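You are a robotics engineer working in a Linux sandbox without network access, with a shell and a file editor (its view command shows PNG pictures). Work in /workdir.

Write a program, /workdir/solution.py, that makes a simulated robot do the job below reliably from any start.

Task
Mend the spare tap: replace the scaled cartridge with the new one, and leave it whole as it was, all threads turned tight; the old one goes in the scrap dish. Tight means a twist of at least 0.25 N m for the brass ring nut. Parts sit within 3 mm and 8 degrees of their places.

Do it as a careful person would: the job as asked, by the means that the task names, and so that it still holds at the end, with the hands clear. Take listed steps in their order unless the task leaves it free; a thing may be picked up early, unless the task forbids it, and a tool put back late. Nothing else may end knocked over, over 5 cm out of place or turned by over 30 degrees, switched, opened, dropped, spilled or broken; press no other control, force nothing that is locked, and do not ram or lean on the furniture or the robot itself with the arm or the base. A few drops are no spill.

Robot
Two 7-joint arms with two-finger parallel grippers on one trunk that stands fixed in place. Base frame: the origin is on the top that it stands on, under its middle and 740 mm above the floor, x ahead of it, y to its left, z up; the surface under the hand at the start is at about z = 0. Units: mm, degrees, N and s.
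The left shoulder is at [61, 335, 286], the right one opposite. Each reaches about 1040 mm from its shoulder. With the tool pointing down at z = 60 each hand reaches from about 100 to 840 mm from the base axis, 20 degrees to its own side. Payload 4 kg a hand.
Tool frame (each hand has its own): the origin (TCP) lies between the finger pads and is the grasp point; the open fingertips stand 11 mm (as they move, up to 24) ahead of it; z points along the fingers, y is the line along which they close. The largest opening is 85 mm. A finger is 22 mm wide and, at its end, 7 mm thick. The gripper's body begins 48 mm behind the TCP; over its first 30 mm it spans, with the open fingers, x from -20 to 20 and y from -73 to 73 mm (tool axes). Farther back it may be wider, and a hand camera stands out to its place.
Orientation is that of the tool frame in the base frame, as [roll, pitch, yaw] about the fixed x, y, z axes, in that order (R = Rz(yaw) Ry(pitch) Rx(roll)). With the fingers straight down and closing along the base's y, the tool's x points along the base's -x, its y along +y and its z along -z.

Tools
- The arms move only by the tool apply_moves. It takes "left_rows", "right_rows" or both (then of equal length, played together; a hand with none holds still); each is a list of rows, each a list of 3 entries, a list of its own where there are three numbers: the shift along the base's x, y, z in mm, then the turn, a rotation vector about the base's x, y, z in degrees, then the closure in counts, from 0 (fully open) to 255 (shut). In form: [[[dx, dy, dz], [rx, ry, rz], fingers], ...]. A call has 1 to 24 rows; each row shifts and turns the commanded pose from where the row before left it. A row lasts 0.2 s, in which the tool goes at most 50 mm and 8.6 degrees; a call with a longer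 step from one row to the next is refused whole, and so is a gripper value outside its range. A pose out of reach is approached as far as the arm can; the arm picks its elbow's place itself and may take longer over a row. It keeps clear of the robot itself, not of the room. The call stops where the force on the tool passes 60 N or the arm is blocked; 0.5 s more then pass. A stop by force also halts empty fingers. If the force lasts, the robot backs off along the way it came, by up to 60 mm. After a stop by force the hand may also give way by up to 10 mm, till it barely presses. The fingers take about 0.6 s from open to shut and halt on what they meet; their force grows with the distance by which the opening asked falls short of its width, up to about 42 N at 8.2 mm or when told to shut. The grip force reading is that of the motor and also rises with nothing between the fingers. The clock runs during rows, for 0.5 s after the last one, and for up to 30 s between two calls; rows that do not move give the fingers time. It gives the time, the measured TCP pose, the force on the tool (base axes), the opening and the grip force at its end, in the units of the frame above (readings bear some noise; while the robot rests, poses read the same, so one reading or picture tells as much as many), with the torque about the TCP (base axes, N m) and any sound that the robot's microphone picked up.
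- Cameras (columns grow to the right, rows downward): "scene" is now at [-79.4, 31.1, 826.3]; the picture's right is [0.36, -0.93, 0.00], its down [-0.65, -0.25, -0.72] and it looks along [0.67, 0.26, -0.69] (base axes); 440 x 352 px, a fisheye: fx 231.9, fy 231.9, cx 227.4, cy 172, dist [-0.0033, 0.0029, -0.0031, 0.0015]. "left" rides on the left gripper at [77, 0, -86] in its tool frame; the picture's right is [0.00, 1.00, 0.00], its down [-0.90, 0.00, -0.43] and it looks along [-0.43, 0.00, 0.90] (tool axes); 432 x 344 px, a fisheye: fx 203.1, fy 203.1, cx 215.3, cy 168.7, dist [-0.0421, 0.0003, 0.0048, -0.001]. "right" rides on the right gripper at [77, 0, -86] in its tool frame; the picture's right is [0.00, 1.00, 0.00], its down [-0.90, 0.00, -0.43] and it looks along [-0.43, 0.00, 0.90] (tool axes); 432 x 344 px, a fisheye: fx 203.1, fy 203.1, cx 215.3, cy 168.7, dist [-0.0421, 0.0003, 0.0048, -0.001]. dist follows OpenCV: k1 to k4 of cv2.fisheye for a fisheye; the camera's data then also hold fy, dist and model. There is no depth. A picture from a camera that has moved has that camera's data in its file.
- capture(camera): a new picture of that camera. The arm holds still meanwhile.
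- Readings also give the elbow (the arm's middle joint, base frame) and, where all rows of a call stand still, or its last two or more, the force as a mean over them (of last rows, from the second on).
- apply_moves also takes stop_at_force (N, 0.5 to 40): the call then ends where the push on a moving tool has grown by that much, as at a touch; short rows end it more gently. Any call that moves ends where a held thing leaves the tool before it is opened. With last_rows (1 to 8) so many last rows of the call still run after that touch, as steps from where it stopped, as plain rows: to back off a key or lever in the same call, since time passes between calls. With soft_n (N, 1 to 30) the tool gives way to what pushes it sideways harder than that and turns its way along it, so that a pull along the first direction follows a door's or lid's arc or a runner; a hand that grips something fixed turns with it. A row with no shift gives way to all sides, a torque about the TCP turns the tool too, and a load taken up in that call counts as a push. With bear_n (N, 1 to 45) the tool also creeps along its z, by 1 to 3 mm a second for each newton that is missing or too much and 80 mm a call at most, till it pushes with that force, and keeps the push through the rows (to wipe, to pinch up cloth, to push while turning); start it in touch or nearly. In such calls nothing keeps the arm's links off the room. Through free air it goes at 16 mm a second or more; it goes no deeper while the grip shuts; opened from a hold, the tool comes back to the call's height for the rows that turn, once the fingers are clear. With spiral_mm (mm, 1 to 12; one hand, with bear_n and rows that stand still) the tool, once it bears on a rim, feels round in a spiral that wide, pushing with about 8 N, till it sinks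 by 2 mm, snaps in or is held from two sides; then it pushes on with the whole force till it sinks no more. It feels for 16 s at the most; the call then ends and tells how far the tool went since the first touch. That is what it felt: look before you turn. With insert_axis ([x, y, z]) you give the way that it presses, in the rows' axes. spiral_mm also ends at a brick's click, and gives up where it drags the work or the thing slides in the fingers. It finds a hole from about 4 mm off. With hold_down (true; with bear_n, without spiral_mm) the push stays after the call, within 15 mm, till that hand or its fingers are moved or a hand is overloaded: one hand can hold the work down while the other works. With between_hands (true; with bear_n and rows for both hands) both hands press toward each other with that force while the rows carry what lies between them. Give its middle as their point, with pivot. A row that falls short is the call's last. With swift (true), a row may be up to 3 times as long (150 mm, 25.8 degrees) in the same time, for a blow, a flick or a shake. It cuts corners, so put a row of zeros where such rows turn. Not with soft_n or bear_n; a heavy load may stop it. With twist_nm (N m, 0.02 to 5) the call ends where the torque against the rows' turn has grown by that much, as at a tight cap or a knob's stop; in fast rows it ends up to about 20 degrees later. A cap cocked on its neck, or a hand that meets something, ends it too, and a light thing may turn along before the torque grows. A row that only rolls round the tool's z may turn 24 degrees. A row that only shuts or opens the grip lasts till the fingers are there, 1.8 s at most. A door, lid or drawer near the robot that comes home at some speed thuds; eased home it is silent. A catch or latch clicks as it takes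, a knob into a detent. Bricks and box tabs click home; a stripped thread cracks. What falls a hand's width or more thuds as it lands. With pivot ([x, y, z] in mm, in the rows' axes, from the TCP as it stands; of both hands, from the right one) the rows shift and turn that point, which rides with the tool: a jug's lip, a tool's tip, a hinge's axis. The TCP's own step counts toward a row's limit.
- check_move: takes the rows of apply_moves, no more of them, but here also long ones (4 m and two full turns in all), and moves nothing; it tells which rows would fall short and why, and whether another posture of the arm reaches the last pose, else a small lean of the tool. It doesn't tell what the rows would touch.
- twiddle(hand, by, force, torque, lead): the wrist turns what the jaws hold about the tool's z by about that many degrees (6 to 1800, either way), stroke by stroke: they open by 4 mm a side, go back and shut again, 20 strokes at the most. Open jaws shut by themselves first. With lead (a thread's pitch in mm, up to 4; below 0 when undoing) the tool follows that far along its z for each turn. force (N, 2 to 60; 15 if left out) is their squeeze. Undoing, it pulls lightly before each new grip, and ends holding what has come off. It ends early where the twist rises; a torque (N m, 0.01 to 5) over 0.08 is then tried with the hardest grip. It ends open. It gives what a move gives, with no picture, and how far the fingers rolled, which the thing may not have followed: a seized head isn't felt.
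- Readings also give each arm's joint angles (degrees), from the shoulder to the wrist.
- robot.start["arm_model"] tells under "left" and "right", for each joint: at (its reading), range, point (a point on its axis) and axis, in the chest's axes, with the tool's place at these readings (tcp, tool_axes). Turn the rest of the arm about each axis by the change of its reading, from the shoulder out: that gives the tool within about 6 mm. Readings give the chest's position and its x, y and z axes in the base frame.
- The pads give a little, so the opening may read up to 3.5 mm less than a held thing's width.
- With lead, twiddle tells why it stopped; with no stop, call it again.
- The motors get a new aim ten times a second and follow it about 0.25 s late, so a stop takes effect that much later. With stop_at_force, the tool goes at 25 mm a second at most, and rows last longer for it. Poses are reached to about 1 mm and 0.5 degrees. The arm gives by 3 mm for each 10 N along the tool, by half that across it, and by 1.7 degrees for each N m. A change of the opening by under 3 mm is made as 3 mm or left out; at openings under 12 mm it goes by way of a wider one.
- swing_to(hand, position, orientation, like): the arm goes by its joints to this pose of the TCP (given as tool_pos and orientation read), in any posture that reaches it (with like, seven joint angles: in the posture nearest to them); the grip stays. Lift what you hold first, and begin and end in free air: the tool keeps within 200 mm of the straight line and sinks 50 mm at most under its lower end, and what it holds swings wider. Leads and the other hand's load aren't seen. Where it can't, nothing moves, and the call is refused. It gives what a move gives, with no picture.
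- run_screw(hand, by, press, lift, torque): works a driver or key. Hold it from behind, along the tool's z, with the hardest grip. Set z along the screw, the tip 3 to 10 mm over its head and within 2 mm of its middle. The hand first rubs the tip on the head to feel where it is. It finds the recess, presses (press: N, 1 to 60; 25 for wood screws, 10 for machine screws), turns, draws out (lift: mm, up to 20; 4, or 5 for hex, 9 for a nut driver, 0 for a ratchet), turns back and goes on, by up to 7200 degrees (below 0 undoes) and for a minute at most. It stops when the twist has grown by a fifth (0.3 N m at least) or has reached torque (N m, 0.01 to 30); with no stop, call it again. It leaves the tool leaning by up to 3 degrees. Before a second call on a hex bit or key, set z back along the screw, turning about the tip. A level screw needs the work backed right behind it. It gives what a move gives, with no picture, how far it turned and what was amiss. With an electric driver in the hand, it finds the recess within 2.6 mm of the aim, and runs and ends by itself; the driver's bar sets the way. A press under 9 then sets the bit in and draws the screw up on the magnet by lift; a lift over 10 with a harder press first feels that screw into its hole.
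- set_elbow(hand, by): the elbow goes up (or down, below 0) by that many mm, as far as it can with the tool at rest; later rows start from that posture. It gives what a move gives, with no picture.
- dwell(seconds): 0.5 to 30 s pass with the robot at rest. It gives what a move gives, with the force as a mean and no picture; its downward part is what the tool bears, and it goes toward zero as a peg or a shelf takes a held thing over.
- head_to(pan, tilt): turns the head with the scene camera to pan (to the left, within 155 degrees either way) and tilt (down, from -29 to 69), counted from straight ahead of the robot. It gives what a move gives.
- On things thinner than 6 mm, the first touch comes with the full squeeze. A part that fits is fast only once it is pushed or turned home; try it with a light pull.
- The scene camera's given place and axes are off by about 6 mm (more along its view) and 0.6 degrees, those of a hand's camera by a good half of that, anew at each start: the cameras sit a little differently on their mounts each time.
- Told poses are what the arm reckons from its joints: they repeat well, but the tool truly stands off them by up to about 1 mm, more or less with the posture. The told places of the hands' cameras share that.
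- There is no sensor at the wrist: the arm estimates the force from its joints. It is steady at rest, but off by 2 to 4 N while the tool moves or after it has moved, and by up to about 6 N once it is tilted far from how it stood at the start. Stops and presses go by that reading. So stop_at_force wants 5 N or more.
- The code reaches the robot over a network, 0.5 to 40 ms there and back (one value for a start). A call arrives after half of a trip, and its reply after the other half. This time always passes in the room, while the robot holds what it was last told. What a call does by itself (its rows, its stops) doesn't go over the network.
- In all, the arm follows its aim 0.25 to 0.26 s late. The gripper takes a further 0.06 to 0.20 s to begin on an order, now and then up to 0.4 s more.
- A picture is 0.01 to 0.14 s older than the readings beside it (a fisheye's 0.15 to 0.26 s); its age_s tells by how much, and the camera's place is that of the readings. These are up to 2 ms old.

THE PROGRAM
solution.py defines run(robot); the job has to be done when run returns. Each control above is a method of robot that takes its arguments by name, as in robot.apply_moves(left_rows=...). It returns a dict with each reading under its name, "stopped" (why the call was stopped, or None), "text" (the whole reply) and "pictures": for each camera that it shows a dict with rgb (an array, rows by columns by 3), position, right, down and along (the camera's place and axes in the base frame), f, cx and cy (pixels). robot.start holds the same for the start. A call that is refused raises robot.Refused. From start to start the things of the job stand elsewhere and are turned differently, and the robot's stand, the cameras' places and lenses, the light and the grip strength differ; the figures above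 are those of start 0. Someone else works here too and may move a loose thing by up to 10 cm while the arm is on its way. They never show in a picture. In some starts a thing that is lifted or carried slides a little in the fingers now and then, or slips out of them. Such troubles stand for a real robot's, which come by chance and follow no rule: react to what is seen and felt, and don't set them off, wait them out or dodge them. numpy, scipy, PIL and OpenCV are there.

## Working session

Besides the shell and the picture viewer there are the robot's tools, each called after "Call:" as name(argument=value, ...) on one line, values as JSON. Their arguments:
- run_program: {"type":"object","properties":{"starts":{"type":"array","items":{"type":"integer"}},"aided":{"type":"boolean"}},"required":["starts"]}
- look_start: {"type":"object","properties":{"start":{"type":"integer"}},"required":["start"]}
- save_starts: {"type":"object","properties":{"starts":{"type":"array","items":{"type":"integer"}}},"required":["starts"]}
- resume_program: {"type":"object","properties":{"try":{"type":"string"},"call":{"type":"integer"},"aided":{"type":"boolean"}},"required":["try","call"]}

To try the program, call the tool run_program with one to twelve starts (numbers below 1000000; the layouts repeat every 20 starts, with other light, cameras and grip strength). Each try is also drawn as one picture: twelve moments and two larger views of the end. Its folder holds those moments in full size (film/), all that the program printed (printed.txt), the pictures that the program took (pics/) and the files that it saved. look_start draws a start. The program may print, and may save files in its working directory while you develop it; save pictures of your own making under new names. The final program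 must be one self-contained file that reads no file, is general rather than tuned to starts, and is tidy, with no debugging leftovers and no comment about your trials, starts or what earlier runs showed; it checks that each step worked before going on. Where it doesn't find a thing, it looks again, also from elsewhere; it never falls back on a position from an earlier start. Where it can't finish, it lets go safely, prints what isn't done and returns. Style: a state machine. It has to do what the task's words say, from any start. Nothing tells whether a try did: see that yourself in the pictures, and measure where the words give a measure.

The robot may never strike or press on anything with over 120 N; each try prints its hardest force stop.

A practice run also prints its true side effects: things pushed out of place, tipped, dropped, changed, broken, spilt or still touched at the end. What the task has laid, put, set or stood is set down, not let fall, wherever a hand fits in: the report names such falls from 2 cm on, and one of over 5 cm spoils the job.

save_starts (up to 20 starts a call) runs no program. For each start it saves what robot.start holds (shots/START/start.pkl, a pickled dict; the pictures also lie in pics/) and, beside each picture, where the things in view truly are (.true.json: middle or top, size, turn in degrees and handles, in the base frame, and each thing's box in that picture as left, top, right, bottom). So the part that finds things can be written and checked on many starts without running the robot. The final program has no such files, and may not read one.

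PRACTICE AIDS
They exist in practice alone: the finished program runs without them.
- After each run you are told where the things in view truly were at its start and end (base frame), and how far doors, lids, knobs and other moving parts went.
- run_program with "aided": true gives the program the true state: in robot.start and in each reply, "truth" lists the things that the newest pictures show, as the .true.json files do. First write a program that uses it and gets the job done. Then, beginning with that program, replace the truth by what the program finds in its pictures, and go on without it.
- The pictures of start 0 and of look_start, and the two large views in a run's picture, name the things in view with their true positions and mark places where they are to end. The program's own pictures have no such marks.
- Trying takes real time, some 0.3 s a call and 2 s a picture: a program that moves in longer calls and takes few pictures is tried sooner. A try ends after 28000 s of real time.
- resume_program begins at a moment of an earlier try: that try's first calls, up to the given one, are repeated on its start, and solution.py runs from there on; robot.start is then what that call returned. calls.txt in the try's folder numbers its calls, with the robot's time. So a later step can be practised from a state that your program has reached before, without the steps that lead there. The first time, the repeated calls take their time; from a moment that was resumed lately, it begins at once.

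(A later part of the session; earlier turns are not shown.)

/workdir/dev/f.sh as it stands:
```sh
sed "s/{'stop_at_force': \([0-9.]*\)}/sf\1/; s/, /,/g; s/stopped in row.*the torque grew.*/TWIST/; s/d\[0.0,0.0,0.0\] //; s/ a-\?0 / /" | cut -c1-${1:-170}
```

```bash
cd /workdir && sed -n 555,600p runs/027_start101/log.txt | bash dev/f.sh 230; echo; sed -n 640,690p runs/027_start101/log.txt | bash dev/f.sh 230
```

```text
497 784 fetch:dome g255  p [489.7,163.1,32.2] F [-2.6,1.0,0.8] Tz -0.09 w 52.1 j [39,65,-28,2]  
498 785 fetch:dome g51  p [489.7,163.1,32.2] F [-2.7,1.0,0.7] Tz -0.09 w 67.9 j [39,65,-28,2]  
499 787 fetch:dome a90 g51  p [490.3,162.9,31.8] F [-0.3,-0.1,2.7] Tz -0.01 w 67.9 j [30,74,-60,79]  
500 788 fetch:dome g255  p [490.2,162.5,32.5] F [-0.3,-0.6,1.9] Tz 0.09 w 52.1 j [30,74,-60,79]  
501 790 fetch:dome d[0.0,0.0,182.5] g255  p [489.9,162.6,214.3] F [1.2,0.2,-1.2] Tz -0.06 w 52.1 j [35,63,-62,88]  
502 793 offer:dome d[-229.2,-206.1,0.7] a-33 g255  p [260.5,-43.6,214.5] F [0.1,1.2,-0.3] Tz 0.02 w 52.1 j [2,30,-75,31]  
   INHAND dome cover rel [-0.1,-0.6,0.5] tilt 0 yaw 91 z 214.5
   TAP moved 0.62 [260.5,-43.2] [1.0,1.1]
504 794 offer:dome d[-0.0,0.4,-24.5] g255  p [259.9,-43.1,190.8] F [0.8,-1.2,2.6] Tz 0.05 w 52.1 j [4,33,-73,28]  
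   INHAND dome cover rel [0.0,0.2,0.8] tilt 0 yaw 91 z 190.8
   TAP moved 0.59 [260.7,-42.9] [1.2,1.4]
506 796 offer:dome d[0.8,0.2,-6.0] g255  p [260.9,-43.1,185.0] F [2.6,0.2,1.3] Tz -0.05 w 52.1 j [5,33,-72,28]  
507 800 offer:dome d[0.0,0.0,-47.3] g255 sf6.0 p [261.3,-42.6,154.5] F [-1.3,2.3,3.1] Tz 0.04 w 52.1 j [8,35,-68,25] STOP 
508 801 offer:dome d[0.0,0.0,-34.5] g255 sf6.0 p [261.2,-42.6,154.4] F [-1.7,1.8,2.7] Tz 0.06 w 52.1 j [8,35,-68,25] STOP 
509 807 offer:dome g255 {'bear_n': 8,'spiral_mm': 6} p [260.2,-44.0,125.9] F [-0.4,-1.3,2.2] Tz 0.07 w 52.1 j [11,37,-64,22] STOP ['the right tool went since the first touch: [-1.0,-1.3,-28.5]','stopped in row 4 (right hand): it s
510 808 offer:dome g57  p [260.2,-44.0,125.8] F [-0.5,-0.7,0.8] Tz 0.07 w 66.0 j [11,37,-64,22]  
511 809 press:dome d[0.0,0.0,40.2] g57  p [260.4,-44.1,165.9] F [-1.4,-0.3,0.1] Tz -0.03 w 66.0 j [7,34,-69,27]  
512 810 press:dome g147  p [260.4,-44.1,165.9] F [-1.4,-0.3,0.1] Tz -0.04 w 36.0 j [7,34,-69,27]  
   TRUE dome cover [260.0,-44.0,112.0] yaw -147.0 tilt 0
   TAP moved 0.4 [260.9,-43.2] [1.5,1.1]
514 811 press:dome d[0.5,0.9,-3.9] g147  p [261.0,-42.7,161.9] F [-0.1,0.6,4.5] Tz 0.06 w 36.0 j [8,34,-68,27]  
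515 813 press:dome d[0.0,0.0,-15.9] g147 sf6.0 p [261.2,-43.3,153.5] F [-0.1,0.2,2.9] Tz 0.02 w 36.3 j [8,35,-67,26] STOP 
516 814 press:dome d[0.0,0.0,-7.5] g147 sf6.0 p [261.3,-43.1,153.5] F [1.6,1.9,1.8] Tz 0.06 w 36.3 j [8,35,-67,26] STOP 
517 818 press:dome g147 {'bear_n': 32} p [260.2,-42.9,146.2] F [-2.0,-4.5,25.3] Tz -0.03 w 50.5 j [9,36,-66,26]  ['heard: snap']
>>> press (dome cover): it is not home
518 820 recover:dome g56  p [261.8,-41.4,152.6] F [-0.1,0.6,0.8] Tz -0.08 w 66.0 j [9,35,-67,27]  
519 821 recover:dome d[0.0,0.0,62.4] g56  p [260.4,-43.4,200.9] F [-0.2,-1.0,1.7] Tz -0.15 w 66.0 j [4,30,-72,31]  
520 822 recover:dome d[1.4,2.0,14.1] g56  p [261.9,-41.1,215.1] F [-1.7,1.0,1.2] Tz -0.04 w 66.0 j [3,30,-74,33]  
521 823 pick_off:dome g0  p [261.9,-41.2,215.1] F [-1.7,1.6,1.5] Tz 0.05 w 85.2 j [3,30,-74,33]  
522 824 pick_off:dome d[-1.0,-2.0,-0.1] g0  p [261.0,-42.8,215.0] F [0.7,1.0,-0.2] Tz -0.01 w 85.2 j [4,29,-73,32]  
   TRUE dome cover [260.0,-44.0,111.0] yaw -148.0 tilt 0
   TAP moved 0.28 [260.7,-43.2] [1.2,1.1]
524 825 pick_off:dome d[-0.3,-0.4,-10.0] g0  p [260.6,-43.7,205.1] F [-0.6,1.3,1.1] Tz 0.09 w 85.2 j [3,30,-73,32]  
   TRUE dome cover [260.0,-44.0,111.0] yaw -148.0 tilt 0
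   TAP moved 0.09 [260.7,-43.2] [1.2,1.2]
526 826 pick_off:dome d[0.1,0.5,-0.1] g0  p [261.3,-43.0,204.8] F [-0.6,2.0,1.1] Tz 0.11 w 85.2 j [4,30,-73,32]  
527 830 pick_off:dome d[0.0,0.0,-76.3] g0 sf7.0 p [261.3,-42.9,128.5] F [0.3,-0.5,1.6] Tz 0.08 w 85.2 j [12,36,-63,23]  
528 832 pick_off:dome g255  p [260.6,-43.3,128.3] F [-1.2,-2.0,2.2] Tz -0.05 w 52.1 j [12,36,-63,23]  ['heard: pop']
529 833 pick_off:dome g0  p [261.1,-42.4,128.5] F [0.0,0.7,1.0] Tz -0.08 w 85.2 j [12,37,-63,23]  ['heard: snap']
530 834 pick_off:dome a-90 g0  p [260.8,-42.6,128.8] F [2.2,0.6,1.5] Tz 0.08 w 85.2 j [58,21,4,-21]  
531 836 pick_off:dome g255  p [261.3,-43.2,128.0] F [1.8,0.3,0.7] Tz -0.03 w 52.1 j [57,21,4,-21]  
532 838 pick_off:dome d[0.0,0.0,16.0] g255 sf22 p [261.1,-43.2,144.8] F [0.2,0.5,-1.9] Tz 0.04 w 52.1 j [58,19,4,-21]  ['heard: pop']
533 839 pick_off:dome d[0.0,0.0,70.2] g255  p [261.6,-43.3,214.4] F [0.7,-1.0,-1.3] Tz 0.06 w 52.1 j [58,12,4,-22]  
535 842 park:dome d[226.4,203.3,0.6] a29 g255  p [487.5,159.4,215.4] F [-1.3,0.6,1.0] Tz -0.07 w 52.1 j [48,53,-1,11]  
536 844 park:dome d[0.5,0.6,-143.4] g255  p [488.3,160.3,71.5] F [0.3,1.6,1.3] Tz 0.04 w 52.1 j [49,59,0,11]  
537 849 park:dome d[0.0,0.0,-46.9] g255 sf6.0 p [488.4,160.7,36.0] F [0.9,0.8,0.4] Tz 0.02 w 52.1 j [49,62,0,11] STOP 

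572 897 press:dome d[0.0,0.0,7.0] g147  p [260.1,-42.1,154.6] F [-1.6,0.6,0.7] Tz -0.15 w 34.4 j [8,36,-69,25] STOP ['stopped in row 2 (right hand): the held thing left the tool; the commanded pose is now the measured one']
573 898 press:dome d[0.0,0.0,60.4] g147  p [259.9,-42.9,215.4] F [0.5,-0.9,0.8] Tz -0.05 w 36.0 j [2,31,-76,31]  
575 899 fetch:handle g21  p [260.0,-42.6,215.1] F [1.2,-1.4,0.3] Tz 0.08 w 78.4 j [3,31,-76,31]  
576 901 fetch:handle d[132.0,82.6,-0.1] a-12 g21  p [392.7,39.9,214.8] F [0.1,0.7,-1.3] Tz 0.07 w 78.4 j [15,44,-62,31]  
   TRUE handle [405.0,7.0,18.0] yaw -70.0 tilt 0
   FOUND handle [([394.2,40.6,0.0],-71,0,np.float64(0.77)),([393.5,40.0,0.0],-70,180,np.float64(0.62)),([413.8,-19.4,0.0],-63,90,np.float64(0.41))] 0.5s
578 903 fetch:handle d[1.5,0.7,-133.8] a-2 g21  p [393.3,40.7,80.8] F [1.2,0.1,2.0] Tz 0.04 w 78.4 j [18,53,-54,22]  
   TRUE handle [405.0,7.0,18.0] yaw -70.0 tilt 0
   FOUND handle [([393.3,40.6,0.0],-70,0,np.float64(0.88)),([394.6,41.3,0.0],-71,180,np.float64(0.58)),([470.0,-19.0,8.0],-70,90,np.float64(0.49))] 0.5s
580 905 fetch:handle d[0.0,-0.1,0.0] a2 g21  p [393.4,41.0,81.0] F [0.8,0.7,1.6] Tz 0.1 w 78.4 j [18,54,-54,24]  
581 908 fetch:handle d[0.0,0.0,-56.0] g21 sf7.0 p [393.6,41.4,24.8] F [0.4,0.8,0.5] Tz 0.09 w 78.4 j [20,58,-51,20]  
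   TRUE handle [405.0,7.0,18.0] yaw -70.0 tilt 0
   FOUND handle [([392.9,41.0,0.0],-70,0,np.float64(0.66)),([394.8,41.1,0.0],-73,180,np.float64(0.58)),([395.0,40.3,0.0],-73,180,np.float64(0.57))] 0.5s
583 910 fetch:handle g255  p [393.9,41.1,25.1] F [0.1,1.1,0.3] Tz 0.08 w 48.0 j [20,58,-51,20]  
>>> INJECTED SLIP
585 914 fetch:handle d[0,0,0] g255  p [393.3,41.0,143.4] F [1.2,-0.4,0.7] Tz -0.07 w 0.0 j [16,49,-59,27]  
>>> fetch (handle): the part slipped out of the fingers
586 915 recover:handle g207  p [393.3,41.0,143.4] F [1.2,-0.4,0.6] Tz -0.07 w 16.1 j [16,49,-59,27]  
587 917 recover:handle d[0.0,0.0,71.6] g207  p [393.3,40.9,215.3] F [1.7,-0.1,2.9] Tz -0.05 w 16.1 j [15,44,-62,31]  
588 918 search:handle g0  p [393.4,40.6,214.9] F [1.7,-0.1,2.9] Tz -0.06 w 84.9 j [15,44,-62,31]  
589 922 search:handle d[-63.4,-40.6,115.1] a-100 g0  p [330.4,-0.0,329.5] F [1.3,1.8,0.9] Tz 0.02 w 84.9 j [21,21,-43,-54]  
   TRUE handle [404.0,3.0,18.0] yaw -91.0 tilt 0
   FOUND handle [([404.0,37.9,0.0],-90,180,np.float64(0.72)),([404.0,37.1,0.0],-90,180,np.float64(0.71)),([404.0,40.3,0.0],-90,0,np.float64(0.65))] 0.5s
592 924 fetch:handle g21  p [330.4,-0.0,329.3] F [1.4,1.8,0.9] Tz 0.01 w 78.1 j [21,21,-43,-54]  
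593 927 fetch:handle d[73.6,37.9,-114.3] a80 g21  p [404.0,37.7,215.2] F [-1.4,0.5,1.8] Tz 0.09 w 78.1 j [16,43,-57,14]  
   TRUE handle [404.0,3.0,18.0] yaw -91.0 tilt 0
   FOUND handle [([404.0,38.5,0.0],-90,0,np.float64(0.75)),([404.0,39.0,0.0],-90,0,np.float64(0.75)),([404.6,38.5,0.0],-90,180,np.float64(0.64))] 0.6s
595 929 fetch:handle d[0.6,0.8,-134.2] g21  p [405.1,38.1,81.0] F [0.4,1.0,3.9] Tz 0.03 w 78.1 j [19,52,-50,7]  
   TRUE handle [404.0,3.0,18.0] yaw -91.0 tilt 0
   FOUND handle [([404.0,38.7,0.0],-90,0,np.float64(0.86)),([404.0,38.6,0.0],-90,0,np.float64(0.86)),([404.0,38.1,0.0],-90,180,np.float64(0.61))] 0.5s
597 931 fetch:handle d[0.0,0.0,134.0] g21  p [405.1,38.4,215.3] F [0.1,1.2,1.3] Tz -0.01 w 78.1 j [16,42,-56,15]  
599 932 fetch:handle g21  p [404.6,38.5,214.8] F [0.3,1.4,1.5] Tz -0.01 w 78.1 j [17,42,-56,15]  
600 933 fetch:handle d[-0.6,0.2,0.2] g21  p [404.8,38.4,215.8] F [1.3,0.1,0.9] Tz 0.01 w 78.1 j [17,42,-56,16]  
   TRUE handle [404.0,3.0,18.0] yaw -91.0 tilt 0
   FOUND handle [([404.0,38.5,0.0],-90,0,np.float64(0.76)),([404.0,39.0,0.0],-90,0,np.float64(0.75)),([403.4,37.8,0.0],-90,180,np.float64(0.61))] 0.5s
602 936 fetch:handle d[-0.8,0.1,-134.8] g21  p [403.7,38.4,79.7] F [0.5,-0.4,1.2] Tz -0.02 w 78.1 j [19,52,-50,7]  
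   TRUE handle [404.0,3.0,18.0] yaw -91.0 tilt 0
   FOUND handle [([404.6,38.5,0.0],-90,0,np.float64(0.86)),([404.0,39.1,0.0],-90,180,np.float64(0.6)),([479.7,66.0,8.0],-65,90,np.float64(0.48))] 0.5s
604 937 fetch:handle d[0.9,0.1,0.0] g21  p [404.5,38.7,80.3] F [1.6,0.5,1.5] Tz 0.02 w 78.1 j [19,52,-50,8]  
605 940 fetch:handle d[0.0,0.0,-55.3] g21 sf7.0 p [404.6,38.5,24.7] F [0.8,1.4,2.7] Tz -0.01 w 78.1 j [21,56,-46,5]  
   TRUE handle [404.0,3.0,18.0] yaw -91.0 tilt 0
   FOUND handle [([404.0,39.4,0.0],-90,0,np.float64(0.68)),([404.0,39.4,0.0],-90,180,np.float64(0.6)),([489.6,64.6,8.0],-2,180,np.float64(0.53))] 0.5s
607 942 fetch:handle g255  p [404.5,38.4,25.1] F [0.6,1.5,1.5] Tz -0.03 w 48.0 j [21,56,-46,5]  
608 944 fetch:handle d[0.0,0.0,189.9] g255  p [404.8,38.3,126.4] F [-1.0,-1.1,0.3] Tz -0.06 w 0.0 j [18,48,-52,10] STOP ['stopped in row 5 (right hand): the held thing left the tool; the commanded pose is now the measured one']
>>> fetch (handle): the part slipped out of the fingers
609 945 recover:handle g207  p [404.8,38.4,126.1] F [-1.4,-0.8,1.6] Tz -0.04 w 16.1 j [18,48,-52,10]  
610 946 recover:handle d[0.0,0.0,88.9] g207  p [404.8,38.3,215.1] F [-0.8,1.7,1.2] Tz -0.01 w 16.1 j [17,42,-56,16]  
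611 948 recover:handle d[0.0,0.0,134.9] g207  p [404.2,37.9,350.5] F [0.2,-0.1,-0.4] Tz 0.02 w 16.1 j [20,37,-58,22]  
612 954.8 SWING right [349.8,-135.5,439.9] [28.3,5.4,-6.1,76.5,0.5,98.2,145.6] None
613 956 search:handle g0  p [350.0,-134.8,439.8] F [1.8,1.0,2.0] Tz -0.03 w 85.2 j [28,6,-6,146]  
614 959 search:handle d[-20.0,-95.2,-89.8] a-60 g0  p [330.0,-229.9,350.4] F [-1.0,0.8,0.7] Tz 0.07 w 85.2 j [20,-3,0,100]  
```

```bash
cd /workdir && grep -B3 'slipped out' runs/027_start101/log.txt | grep -v 'FOUND\|TRUE' | bash dev/f.sh 200; echo; grep -h "press:dome.*bear_n" runs/02[3-7]*/log.txt | bash dev/f.sh 160 | awk '{print $8,$9,$10,$11,$14,$15,$18,$19}' | head -70
```

```text
35 57 take_off:handle d[0.0,0.0,42.7] g255  p [260.7,-43.4,215.0] F [-1.5,1.1,-0.3] Tz 0.0 w 48.0 j [30,14,-29,58]  
>>> INJECTED SLIP
38 61 park:handle d[0,0,0] g255  p [270.8,-64.4,214.6] F [-2.4,0.8,0.2] Tz 0.03 w 0.0 j [29,13,-27,54]  
>>> park (handle): the part slipped out of the fingers
--
295 488 take_off:scaled d[0.0,0.0,16.0] g255 sf22 p [260.6,-43.8,145.9] F [1.0,1.3,0.9] Tz -0.02 w 34.7 j [66,19,14,73]  
>>> INJECTED SLIP
297 492 take_off:scaled d[0,0,0] g255  p [260.4,-43.9,169.7] F [0.8,0.1,3.0] Tz -0.08 w 0.0 j [66,16,14,72]  
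>>> take_off (scaled cartridge): the part slipped out of the fingers
--
583 910 fetch:handle g255  p [393.9,41.1,25.1] F [0.1,1.1,0.3] Tz 0.08 w 48.0 j [20,58,-51,20]  
>>> INJECTED SLIP
585 914 fetch:handle d[0,0,0] g255  p [393.3,41.0,143.4] F [1.2,-0.4,0.7] Tz -0.07 w 0.0 j [16,49,-59,27]  
>>> fetch (handle): the part slipped out of the fingers
--
607 942 fetch:handle g255  p [404.5,38.4,25.1] F [0.6,1.5,1.5] Tz -0.03 w 48.0 j [21,56,-46,5]  
608 944 fetch:handle d[0.0,0.0,189.9] g255  p [404.8,38.3,126.4] F [-1.0,-1.1,0.3] Tz -0.06 w 0.0 j [18,48,-52,10] STOP ['stopped in row 5 (right hand): the held thing left the tool; the commanded pos
>>> fetch (handle): the part slipped out of the fingers
--
788 1189 fetch:handle d[0.0,0.0,190.1] g255  p [486.8,159.0,214.9] F [2.0,0.0,0.0] Tz -0.08 w 47.7 j [46,54,-10,45]  
>>> INJECTED YAW 13.929166415284442
790 1192 park:handle d[-10.8,13.0,0.1] a68 g255  p [476.7,172.5,216.2] F [0.3,0.4,1.3] Tz 0.07 w 0.0 j [44,56,-22,108] STOP ['heard: thud','stopped in row 11 (right hand): the held thing left the tool
>>> park (handle): the part slipped out of the fingers
--
817 1233 fetch:handle g255  p [243.6,319.8,27.3] F [1.7,1.1,1.0] Tz -0.01 w 48.0 j [78,60,1,-50]  
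818 1234 fetch:handle d[0.0,0.0,187.7] g255  p [243.6,319.3,132.3] F [0.0,-0.3,0.0] Tz 0.11 w 0.0 j [77,53,0,-48] STOP ['stopped in row 5 (right hand): the held thing left the tool; the commanded pose
>>> fetch (handle): the part slipped out of the fingers
--
951 1452 fetch:handle g255  p [476.0,173.0,27.6] F [0.4,1.8,1.8] Tz -0.04 w 47.7 j [52,62,-6,86]  
952 1453 fetch:handle d[0.0,0.0,187.4] g255  p [475.8,172.7,108.9] F [-1.1,-0.9,1.2] Tz 0.08 w 0.0 j [52,57,-8,88] STOP ['stopped in row 4 (right hand): the held thing left the tool; the commanded pos
>>> fetch (handle): the part slipped out of the fingers
--
1013 1544 fetch:handle g255  p [391.9,40.9,24.5] F [-0.3,2.2,1.6] Tz -0.01 w 47.7 j [44,46,-6,32]  
1014 1546 fetch:handle d[0.0,0.0,190.5] g255  p [391.9,41.4,144.7] F [-0.3,-0.8,1.9] Tz -0.02 w 11.5 j [44,35,-7,32] STOP ['stopped in row 6 (right hand): the held thing left the tool; the commanded p
>>> fetch (handle): the part slipped out of the fingers
--
1159 1787 fetch:handle g255  p [474.0,174.2,25.5] F [-0.1,2.1,1.9] Tz -0.01 w 47.7 j [50,63,0,-30]  
1160 1789 fetch:handle d[0.0,0.0,189.5] g255  p [474.5,174.4,185.7] F [1.5,1.7,0.7] Tz -0.1 w 0.0 j [51,54,0,-30] STOP ['stopped in row 7 (right hand): the held thing left the tool; the commanded pose
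>>> fetch (handle): the part slipped out of the fingers

[262.8,38.0,151.8] F [-3.5,-6.9,32.1] Tz 35.3 j7 snap'] 
[231.3,80.5,151.6] F [-2.1,-10.4,33.7] Tz 35.6 j7 snap'] 
[266.8,76.5,152.2] F [-4.4,-6.1,34.1] Tz 35.2 j7 snap'] 
[436.8,27.5,152.0] F [-3.3,-6.6,32.8] Tz 35.7 j7 snap'] 
[413.7,6.3,150.8] F [-3.6,-6.5,32.4] Tz 39.5 j7 snap'] 
[414.5,7.6,151.4] F [-2.1,-7.1,32.7] Tz 38.0 j7 snap'] 
[414.2,6.3,151.5] F [-4.1,-7.7,35.9] Tz 36.0 j7 snap'] 
[414.4,6.5,151.6] F [-5.1,-5.4,30.6] Tz 35.5 j7 snap'] 
[414.5,6.1,152.0] F [-1.6,-4.6,29.7] Tz 35.5 j7 snap'] 
[414.4,6.5,151.4] F [-2.7,-4.6,31.0] Tz 36.8 j7 snap'] 
[209.2,6.7,151.6] F [-1.4,-9.6,33.6] Tz 35.6 j7 snap'] 
[296.9,60.3,152.4] F [-2.4,-7.7,31.1] Tz 35.2 j7 snap'] 
[265.7,47.4,151.7] F [-2.8,-5.2,30.9] Tz 36.0 j7 snap'] 
[379.3,-74.5,152.8] F [-4.6,-4.4,31.5] Tz 34.8 j7 snap'] 
[394.4,27.7,151.7] F [-2.8,-8.0,33.3] Tz 34.8 j7 snap'] 
[261.5,-41.6,151.9] F [-0.6,-4.3,32.0] Tz 35.6 j7 snap'] 
[260.2,-42.9,146.2] F [-2.0,-4.5,25.3] Tz 50.5 j snap'] 
[261.6,-41.6,151.7] F [-0.3,-4.2,36.0] Tz 35.3 j snap'] 
[211.7,11.6,151.7] F [-2.6,-6.5,32.1] Tz 35.1 j snap'] 
[386.0,22.2,150.8] F [-5.2,-5.5,33.2] Tz 38.4 j snap'] 
[251.8,64.3,151.7] F [-2.0,-5.8,34.3] Tz 35.2 j snap'] 
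[331.1,14.5,151.1] F [-1.3,-6.7,32.3] Tz 39.1 j snap'] 
[232.7,46.7,151.9] F [-1.7,-6.3,31.7] Tz 35.3 j snap'] 
[380.1,-73.6,152.8] F [-2.4,-3.9,31.5] Tz 35.1 j snap'] 
```

```bash
cd /workdir && sed -n 1340,1410p runs/027_start101/log.txt | bash dev/f.sh 200
```

```text
1185 1824 park:handle d[-174.7,-198.7,1.0] a53 g255  p [392.6,34.7,215.8] F [1.0,1.1,1.0] Tz -0.03 w 47.7 j [38,30,-15,36]  
1186 1826 park:handle d[-0.6,-0.1,-0.8] g255  p [391.9,35.2,214.2] F [1.0,2.1,0.5] Tz -0.05 w 47.7 j [21,24,-24,53]  
1187 1828 park:handle d[0.1,-0.6,-147.4] g255  p [391.7,35.0,66.2] F [-1.6,1.3,1.9] Tz 0.0 w 47.7 j [23,39,-21,58]  
1188 1833 park:handle d[0.0,0.0,-46.8] g255 sf6.0 p [392.8,34.6,27.9] F [0.3,1.6,2.8] Tz 0.09 w 47.7 j [23,44,-21,58] STOP 
1189 1834 park:handle d[0.0,0.0,-26.1] g255 sf6.0 p [392.8,34.5,27.9] F [0.6,1.1,2.8] Tz 0.23 w 47.7 j [23,44,-21,58] STOP 
1190 1835 park:handle g64  p [392.7,34.6,27.8] F [0.8,1.8,2.3] Tz 0.2 w 63.9 j [23,44,-21,58]  
1191 1837 park:handle d[0.0,0.0,187.2] g64  p [391.7,34.9,214.9] F [1.6,1.0,2.2] Tz 0.15 w 63.9 j [20,24,-24,53]  
1193 1838 fetch:handle g21  p [391.9,34.4,215.1] F [1.2,0.7,2.5] Tz 0.06 w 78.1 j [20,24,-24,53]  
1194 1839 fetch:handle g21  p [392.5,34.9,215.0] F [0.2,0.2,2.5] Tz -0.08 w 78.1 j [38,30,-16,36]  
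1195 1842 fetch:handle d[-0.5,5.1,0.0] a71 g21  p [391.8,39.9,214.4] F [-0.2,2.4,2.4] Tz 0.02 w 78.1 j [29,34,-32,98]  
1196 1843 fetch:handle d[0.2,0.1,0.6] g21  p [391.8,40.3,215.7] F [-1.0,2.7,2.7] Tz -0.2 w 78.1 j [36,31,-28,89]  
   TRUE handle [414.0,10.0,18.0] yaw -52.0 tilt 0
   FOUND handle [([392.7,37.9,0.0],-53,0,np.float64(0.75)),([391.9,37.2,0.0],-49,180,np.float64(0.63)),([493.3,50.8,8.0],-90,180,np.float64(0.49))] 0.5s
1198 1845 fetch:handle d[-1.8,-1.8,-134.7] a6 g21  p [389.5,37.9,81.0] F [1.1,1.4,2.1] Tz -0.12 w 78.1 j [38,41,-24,84]  
   TRUE handle [414.0,10.0,18.0] yaw -52.0 tilt 0
   FOUND handle [([393.3,37.3,0.0],-53,0,np.float64(0.62)),([392.0,39.1,0.0],-45,180,np.float64(0.58)),([387.8,40.6,0.0],-62,270,np.float64(0.43))] 0.6s
1200 1847 fetch:handle d[1.1,-0.0,0.0] g21  p [390.9,38.3,81.0] F [-0.7,0.6,2.9] Tz -0.07 w 78.1 j [38,41,-24,84]  
1201 1850 fetch:handle d[0.0,0.0,-53.5] g21 sf7.0 p [391.5,37.7,26.9] F [0.8,0.9,4.3] Tz 0.04 w 78.1 j [41,46,-20,79]  
   TRUE handle [414.0,10.0,18.0] yaw -52.0 tilt 0
   FOUND handle [([392.0,37.9,0.0],-50,0,np.float64(0.63)),([305.1,103.9,8.0],60,270,np.float64(0.46)),([388.2,34.8,0.0],-81,180,np.float64(0.45))] 0.6s
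1203 1852 fetch:handle g255  p [391.2,37.5,26.3] F [1.8,2.2,2.9] Tz -0.1 w 47.7 j [41,46,-20,79]  
1204 1854 fetch:handle d[0.0,0.0,188.7] g255  p [391.2,37.8,215.6] F [0.4,-0.2,1.9] Tz -0.02 w 47.7 j [34,30,-31,94]  
>>> INJECTED YAW 7.107154247268795
1206 1856 park:handle g255  p [390.7,38.5,215.7] F [-0.2,1.7,1.0] Tz -0.12 w 47.7 j [27,34,-35,103]  
1207 1857 park:handle d[-1.1,2.9,-0.7] a-17 g255  p [390.5,41.2,215.0] F [-0.5,-0.1,0.4] Tz -0.06 w 47.7 j [30,33,-30,87]  
1208 1858 park:handle d[-0.9,0.2,0.0] g255  p [389.0,41.2,215.2] F [1.3,2.3,0.4] Tz -0.18 w 47.7 j [38,32,-27,79]  
1209 1860 park:handle d[0.6,0.2,-147.7] g255  p [389.6,41.0,67.0] F [-0.5,2.3,2.6] Tz -0.11 w 47.7 j [42,43,-20,69]  
1210 1866 park:handle d[0.0,0.0,-46.9] g255 sf6.0 p [389.6,41.9,27.3] F [0.1,2.5,1.2] Tz -0.06 w 47.7 j [44,47,-18,66] STOP 
1211 1867 park:handle d[0.0,0.0,-24.8] g255 sf6.0 p [389.6,41.9,27.0] F [0.1,1.8,0.4] Tz -0.02 w 47.7 j [44,47,-17,66] STOP 
1212 1868 park:handle g64  p [389.7,41.8,27.0] F [-0.7,1.7,2.1] Tz 0.03 w 63.5 j [44,47,-18,66]  
1213 1870 park:handle d[0.0,0.0,188.0] g64  p [389.2,41.0,215.2] F [0.6,0.5,1.0] Tz -0.02 w 63.5 j [38,32,-26,78]  
1215 1871 fetch:handle g21  p [389.4,41.2,215.4] F [1.5,0.8,1.8] Tz -0.03 w 78.7 j [38,32,-26,79]  
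1216 1872 fetch:handle g21  p [389.3,41.9,215.8] F [-0.3,0.6,3.8] Tz -0.01 w 78.7 j [30,33,-30,87]  
1217 1875 fetch:handle d[2.7,-1.9,-0.8] a-72 g21  p [392.7,39.4,213.8] F [1.4,1.4,1.1] Tz -0.05 w 78.7 j [39,31,-13,24]  
   TRUE handle [403.0,8.0,18.0] yaw -71.0 tilt 0
   FOUND handle [([391.4,41.8,0.0],-71,0,np.float64(0.74)),([392.6,41.3,0.0],-75,180,np.float64(0.62)),([411.3,-23.1,0.0],-73,90,np.float64(0.45))] 0.5s
1219 1877 fetch:handle d[-1.3,2.4,-132.8] a-9 g21  p [391.3,41.8,81.3] F [0.7,2.0,3.0] Tz 0.02 w 78.7 j [43,41,-9,14]  
   TRUE handle [403.0,8.0,18.0] yaw -71.0 tilt 0
   FOUND handle [([390.8,41.2,0.0],-70,0,np.float64(0.81)),([389.5,41.3,0.0],-75,180,np.float64(0.55)),([483.2,63.0,8.0],-75,90,np.float64(0.49))] 0.6s
1221 1879 fetch:handle d[-0.5,-0.6,0.0] a1 g21  p [390.9,41.5,81.4] F [0.8,1.7,2.3] Tz -0.05 w 78.7 j [42,40,-10,15]  
1222 1882 fetch:handle d[0.0,0.0,-56.4] g21 sf7.0 p [390.5,40.7,25.1] F [-0.4,1.3,2.8] Tz 0.1 w 78.7 j [42,46,-9,14]  
   TRUE handle [403.0,8.0,18.0] yaw -71.0 tilt 0
   FOUND handle [([392.0,41.3,0.0],-72,0,np.float64(0.69)),([391.4,42.5,0.0],-80,180,np.float64(0.56)),([488.9,61.2,8.0],-85,180,np.float64(0.51))] 0.6s
1224 1884 fetch:handle g255  p [390.8,41.0,25.2] F [-0.1,2.9,3.3] Tz 0.02 w 47.7 j [42,46,-9,14]  
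1225 1886 fetch:handle d[0.0,0.0,189.8] g255  p [390.6,41.3,215.5] F [0.0,2.0,1.3] Tz -0.04 w 47.7 j [42,30,-10,17]  
>>> INJECTED YAW 12.199843942624991
1227 1888 park:handle d[1.4,-1.3,-0.5] a-10 g255  p [392.1,40.0,214.6] F [0.9,0.3,1.7] Tz -0.1 w 47.7 j [43,30,-8,9]  
1228 1890 park:handle d[-0.1,0.0,-149.6] g255  p [391.7,39.6,65.1] F [2.2,0.9,0.2] Tz 0.0 w 47.7 j [44,42,-7,7]  
1229 1895 park:handle d[0.0,0.0,-47.3] g255 sf6.0 p [392.2,40.1,25.2] F [-0.5,2.3,3.4] Tz 0.09 w 47.7 j [44,46,-6,6] STOP 
1230 1896 park:handle d[0.0,0.0,-25.2] g255 sf6.0 p [392.2,40.1,25.2] F [-0.2,2.3,3.8] Tz 0.04 w 47.7 j [44,46,-6,6] STOP 
1231 1897 park:handle g64  p [392.2,40.1,25.2] F [-0.1,2.4,3.5] Tz 0.05 w 63.5 j [44,46,-6,6]  
1232 1899 park:handle d[0.0,0.0,189.8] g64  p [392.1,39.3,214.8] F [-0.3,-0.2,1.8] Tz -0.05 w 63.5 j [42,30,-9,8]  
1234 1900 fetch:handle g21  p [392.3,39.5,215.1] F [0.7,-0.1,2.9] Tz -0.01 w 78.7 j [42,30,-9,9]  
1235 1903 fetch:handle d[-0.3,0.5,-0.1] a52 g21  p [392.4,40.1,214.4] F [-0.4,-0.1,3.0] Tz -0.01 w 78.7 j [35,32,-22,54]  
   TRUE handle [398.0,6.0,18.0] yaw -80.0 tilt 0
   FOUND handle [([392.2,40.4,0.0],-80,0,np.float64(0.8)),([392.0,40.6,0.0],-80,0,np.float64(0.8)),([393.2,40.6,0.0],-80,180,np.float64(0.61))] 0.6s
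1237 1905 fetch:handle d[-0.2,0.3,-133.4] a-12 g21  p [392.2,40.5,81.4] F [0.4,-0.1,3.6] Tz -0.03 w 78.7 j [38,41,-16,40]  
   TRUE handle [398.0,6.0,18.0] yaw -80.0 tilt 0
   FOUND handle [([392.0,40.6,0.0],-80,0,np.float64(0.87)),([392.0,40.0,0.0],-80,180,np.float64(0.58)),([402.5,-22.0,0.0],-75,90,np.float64(0.47))] 0.5s
1239 1907 fetch:handle d[-0.2,0.1,0.0] g21  p [392.2,40.7,81.6] F [0.4,1.8,3.4] Tz -0.1 w 78.7 j [38,41,-16,40]  
1240 1910 fetch:handle d[0.0,0.0,-56.6] g21 sf7.0 p [392.1,40.7,24.5] F [0.2,-0.1,2.0] Tz 0.08 w 78.7 j [39,47,-14,38]  
   TRUE handle [398.0,6.0,18.0] yaw -80.0 tilt 0
   FOUND handle [([392.0,40.4,0.0],-81,0,np.float64(0.67)),([391.4,40.4,0.0],-80,180,np.float64(0.58)),([472.7,76.2,8.0],-16,270,np.float64(0.51))] 0.6s
1242 1912 fetch:handle g255  p [392.4,40.8,25.0] F [0.0,0.2,2.3] Tz 0.07 w 48.0 j [39,47,-14,38]  
1243 1914 fetch:handle d[0.0,0.0,190.0] g255  p [392.1,40.7,215.8] F [-0.2,2.4,0.6] Tz -0.08 w 48.0 j [37,31,-18,44]  
>>> INJECTED YAW 3.590338295550378
1245 1917 park:handle d[95.9,119.3,-0.8] a-40 g255  p [487.6,160.0,214.5] F [-0.6,1.7,1.0] Tz -0.08 w 48.0 j [47,54,-7,9]  
1246 1919 park:handle d[0.4,0.0,-149.5] g255  p [488.6,160.4,65.1] F [0.3,-0.3,1.7] Tz -0.08 w 48.0 j [46,60,-7,8]  
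1247 1924 park:handle d[0.0,0.0,-47.3] g255 sf6.0 p [488.7,160.3,24.9] F [0.1,0.1,4.3] Tz 0.08 w 48.0 j [46,63,-6,8] STOP 
1248 1926 park:handle d[0.0,0.0,-24.9] g255 sf6.0 p [488.6,160.2,24.9] F [-0.3,-0.1,4.2] Tz 0.09 w 48.0 j [46,63,-6,8] STOP 
1249 1927 park:handle g63  p [488.6,160.2,24.8] F [0.0,0.2,3.7] Tz 0.09 w 64.5 j [46,63,-6,8]  
```

View /workdir/runs/027_start101/film.png

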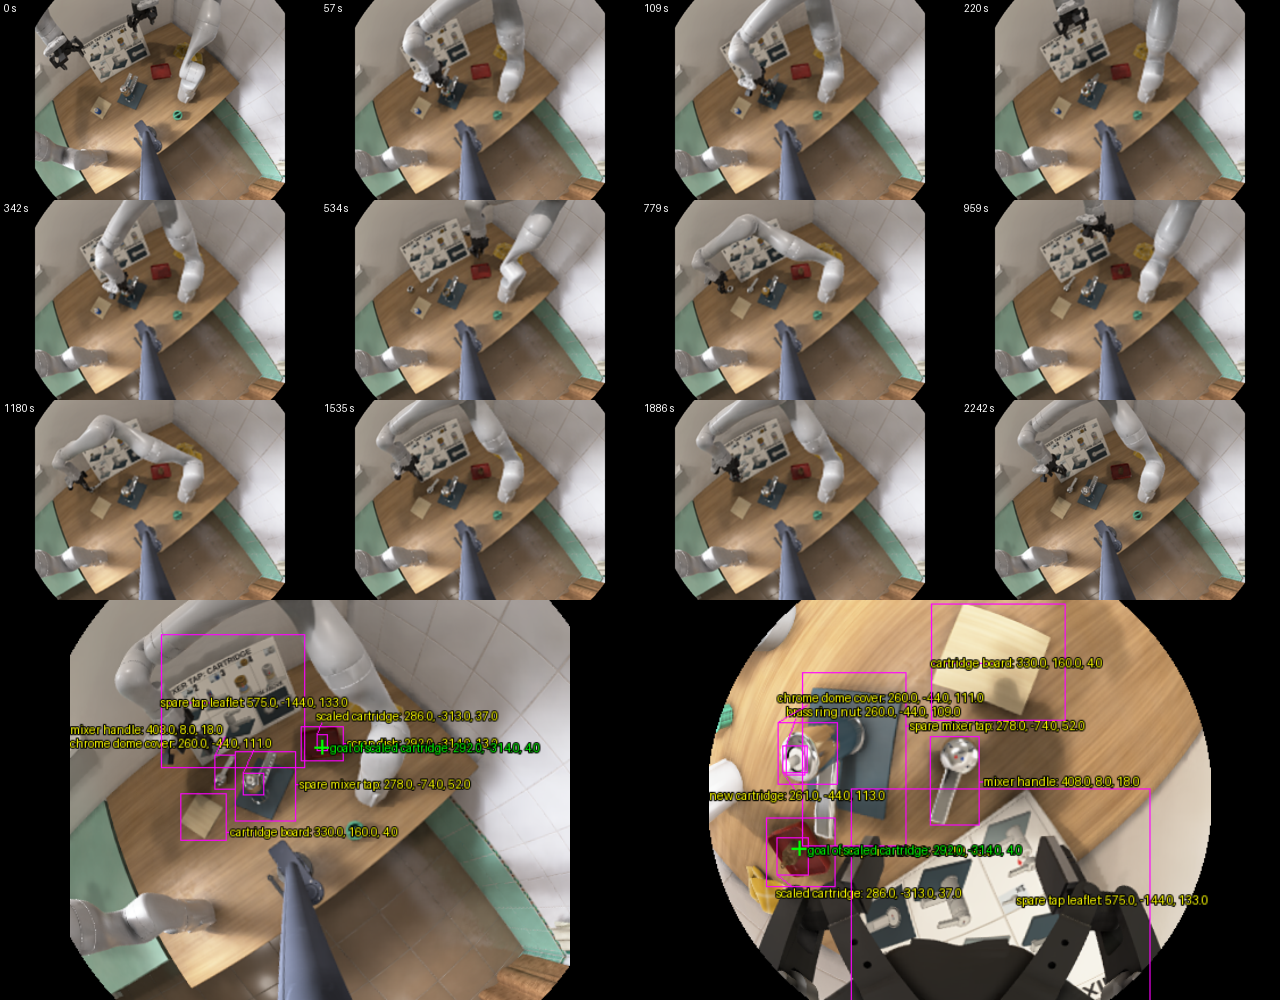

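```bash
cd /workdir && grep -n '>>>' runs/027_start106/log.txt | head -30; n=$(grep -n 'INJECTED SLIP' runs/027_start106/log.txt | tail -1 | cut -d: -f1); sed -n "$((n-2)),$((n+45))p" runs/027_start106/log.txt | bash dev/f.sh 170
```

```text
52:>>> INJECTED SLIP
54:>>> park (dome cover): the part slipped out of the fingers
171:>>> INJECTED SLIP
173:>>> take_off (scaled cartridge): the part slipped out of the fingers
202:>>> pick_off (scaled cartridge): the fingers did not close on it
220:>>> pick_off (scaled cartridge): the fingers did not close on it
236:>>> pick_off (scaled cartridge): the fingers did not close on it
254:>>> pick_off (scaled cartridge): the fingers did not close on it
270:>>> pick_off (scaled cartridge): the fingers did not close on it
288:>>> pick_off (scaled cartridge): the fingers did not close on it
304:>>> pick_off (scaled cartridge): the fingers did not close on it
322:>>> pick_off (scaled cartridge): the fingers did not close on it
338:>>> pick_off (scaled cartridge): the fingers did not close on it
356:>>> pick_off (scaled cartridge): the fingers did not close on it
362:>>> Not done: the handle is on the table.
363:>>> Not done: the dome cover is on the table.
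364:>>> Not done: the ring nut is on the table.
365:>>> Not done: the scaled cartridge is loose on the tap.
366:>>> Not done: the new cartridge is on the table.
367:>>> real 793 calls 323
166 277 take_off:scaled g255  p [412.5,4.5,129.9] F [0.1,-1.0,0.1] Tz 0.03 w 34.8 j [63,37,31,31]  
167 279 take_off:scaled d[0.0,0.0,16.0] g255 sf22 p [412.3,4.7,146.5] F [1.4,-4.2,0.1] Tz -0.01 w 34.8 j [64,35,32,30]  
>>> INJECTED SLIP
169 282 take_off:scaled d[0,0,0] g255  p [412.2,4.9,191.9] F [1.8,-1.6,-0.2] Tz -0.16 w 0.0 j [65,32,34,28]  
>>> take_off (scaled cartridge): the part slipped out of the fingers
170 283 recover:scaled g207  p [412.2,4.9,191.8] F [1.8,-1.6,0.0] Tz -0.16 w 16.0 j [65,32,34,28]  
171 284 recover:scaled d[0.0,0.0,23.2] g207  p [412.3,4.6,214.8] F [1.4,-1.8,0.3] Tz -0.01 w 16.0 j [65,31,34,27]  
172 285 search:scaled g0  p [412.2,4.5,214.5] F [1.3,-1.7,0.4] Tz -0.01 w 84.8 j [65,31,34,27]  
173 287 search:scaled d[-82.2,-4.5,115.5] a-45 g0  p [330.7,-0.2,330.0] F [0.4,-1.4,-0.2] Tz -0.06 w 84.8 j [84,19,48,-26]  
   TRUE scaled cartridge [426.0,16.0,122.0] yaw -108.0 tilt 69
   FOUND scaled cartridge [([439.4,-607.4,8.0],4,90,np.float64(0.42)),([439.7,-604.2,8.0],0,0,np.float64(0.31)),([9.2,87.7,0.0],-17,90,np.float64(0.28))] 0.2s
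175 293 search:scaled d[-80.7,0.2,20.0] a160 g0  p [248.3,-0.4,350.2] F [1.8,-0.8,-0.6] Tz -0.07 w 85.2 j [76,9,19,113]  
   TRUE scaled cartridge [426.0,16.0,122.0] yaw -108.0 tilt 69
   FOUND scaled cartridge [] 0.2s
177 296 search:scaled d[81.7,190.4,-20.2] g0  p [330.7,190.5,329.0] F [0.2,-1.7,-0.3] Tz -0.06 w 85.2 j [69,41,18,113]  
   TRUE scaled cartridge [426.0,16.0,122.0] yaw -108.0 tilt 69
   FOUND scaled cartridge [] 0.2s
179 299 search:scaled d[-0.7,-420.5,21.0] a-50 g0  p [328.9,-230.3,349.9] F [2.7,-1.3,-0.3] Tz -0.19 w 85.2 j [58,-5,34,96]  
   TRUE scaled cartridge [426.0,16.0,122.0] yaw -108.0 tilt 69
   FOUND scaled cartridge [] 0.1s
181 300 pick_off:scaled g0  p [329.0,-230.0,349.8] F [2.5,-1.3,-0.3] Tz -0.2 w 85.2 j [58,-5,34,96]  
182 303 pick_off:scaled d[83.6,234.1,-134.8] a-65 g0  p [413.2,3.6,215.2] F [2.2,-1.2,0.9] Tz 0.06 w 85.2 j [67,31,39,30]  
   TRUE scaled cartridge [426.0,16.0,122.0] yaw -108.0 tilt 69
   TAP moved 1.03 [413.5,4.6] [-0.6,-0.4]
184 304 pick_off:scaled d[0.3,1.0,-10.2] g0  p [413.5,4.7,205.2] F [0.7,-2.0,0.5] Tz -0.03 w 85.2 j [67,32,38,30]  
   TRUE scaled cartridge [426.0,16.0,122.0] yaw -108.0 tilt 69
   TAP moved 0.51 [413.3,4.2] [-0.7,-0.7]
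186 305 pick_off:scaled d[-0.2,-0.5,-0.2] g0  p [413.5,4.7,205.3] F [0.7,-1.9,0.6] Tz -0.02 w 85.2 j [67,32,38,30]  
187 309 pick_off:scaled d[0.0,0.0,-75.8] g0 sf7.0 p [413.2,4.1,129.7] F [2.1,-1.8,0.3] Tz 0.11 w 84.8 j [66,38,36,34]  
188 310 pick_off:scaled g255  p [413.1,3.8,129.5] F [1.3,-1.7,0.4] Tz 0.14 w 34.8 j [66,38,36,34]  
189 312 pick_off:scaled g0  p [413.1,3.7,129.5] F [1.5,-1.5,0.4] Tz 0.15 w 85.2 j [66,38,36,34]  
190 314 pick_off:scaled a-90 g0  p [413.4,4.9,129.4] F [0.1,-2.8,0.2] Tz -0.17 w 85.2 j [78,46,60,-42]  
191 315 pick_off:scaled g255  p [414.2,5.3,130.8] F [2.8,-0.8,2.4] Tz -0.05 w 53.5 j [78,46,60,-42]  
>>> pick_off (scaled cartridge): the fingers did not close on it
192 316 recover:scaled g47  p [413.0,4.4,129.9] F [2.3,-3.0,2.0] Tz 0.01 w 69.2 j [78,46,60,-42]  
193 318 recover:scaled d[0.0,0.0,85.1] g47  p [412.9,4.5,215.6] F [1.8,-3.5,0.0] Tz 0.05 w 69.2 j [80,40,65,-47]  
194 319 recover:scaled d[0.0,0.0,134.4] g47  p [413.0,4.3,349.7] F [0.4,-1.1,1.3] Tz -0.07 w 69.2 j [78,34,67,-54]  
195 330.1 SWING right [350.1,-134.8,440.2] [38.5,5.1,5.7,76.7,-0.8,98.2,146.8] None
196 331 pick_off:scaled g0  p [350.1,-134.8,440.1] F [2.7,-0.2,0.1] Tz -0.09 w 85.2 j [38,5,6,147]  
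197 335 pick_off:scaled d[63.2,139.0,-225.1] a-126 g0  p [413.3,4.2,215.6] F [1.3,-2.1,1.1] Tz 0.0 w 85.2 j [53,29,15,18]  
   TRUE scaled cartridge [428.0,11.0,121.0] yaw -108.0 tilt 78
   TAP moved 0.38 [413.6,4.4] [-0.5,-0.5]
199 336 pick_off:scaled d[0.3,0.2,-10.6] g0  p [413.3,4.2,205.3] F [1.4,-2.8,0.7] Tz 0.16 w 85.2 j [53,29,15,18]  
   TRUE scaled cartridge [428.0,11.0,121.0] yaw -108.0 tilt 78
   TAP moved 0.31 [413.5,4.6] [-0.6,-0.3]
201 338 pick_off:scaled d[0.2,0.4,-0.3] g0  p [413.6,5.3,204.3] F [2.6,-2.3,0.8] Tz 0.09 w 85.2 j [53,29,15,18]  
202 341 pick_off:scaled d[0.0,0.0,-74.8] g0 sf7.0 p [413.1,5.1,129.9] F [0.2,-2.1,0.2] Tz -0.09 w 85.2 j [52,35,13,19]  
203 343 pick_off:scaled g255  p [413.4,4.8,130.0] F [0.2,-1.8,0.1] Tz -0.08 w 47.5 j [52,35,13,19]  
```

```bash
cd /workdir && grep -n '>>>' runs/027_start109/log.txt | head -30
```

```text
34:>>> INJECTED SLIP
36:>>> park (handle): the part slipped out of the fingers
85:>>> park (dome cover): the part slipped out of the fingers
123:>>> INJECTED SLIP
125:>>> stand_up (dome cover): the part slipped out of the fingers
130:>>> recover (dome cover): the arm cannot reach its aim
249:>>> INJECTED SLIP
251:>>> scrap (scaled cartridge): the part slipped out of the fingers
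298:>>> INJECTED SLIP
300:>>> fetch (new cartridge): the part slipped out of the fingers
464:>>> fetch (dome cover): the fingers cannot get round it
491:>>> fetch (dome cover): the fingers cannot get round it
533:>>> fetch (dome cover): the fingers cannot get round it
548:>>> fetch (dome cover): it is out of reach
647:>>> INJECTED YAW -1.752387671346984
681:>>> The tap is mended.
682:>>> real 1517 calls 612
```

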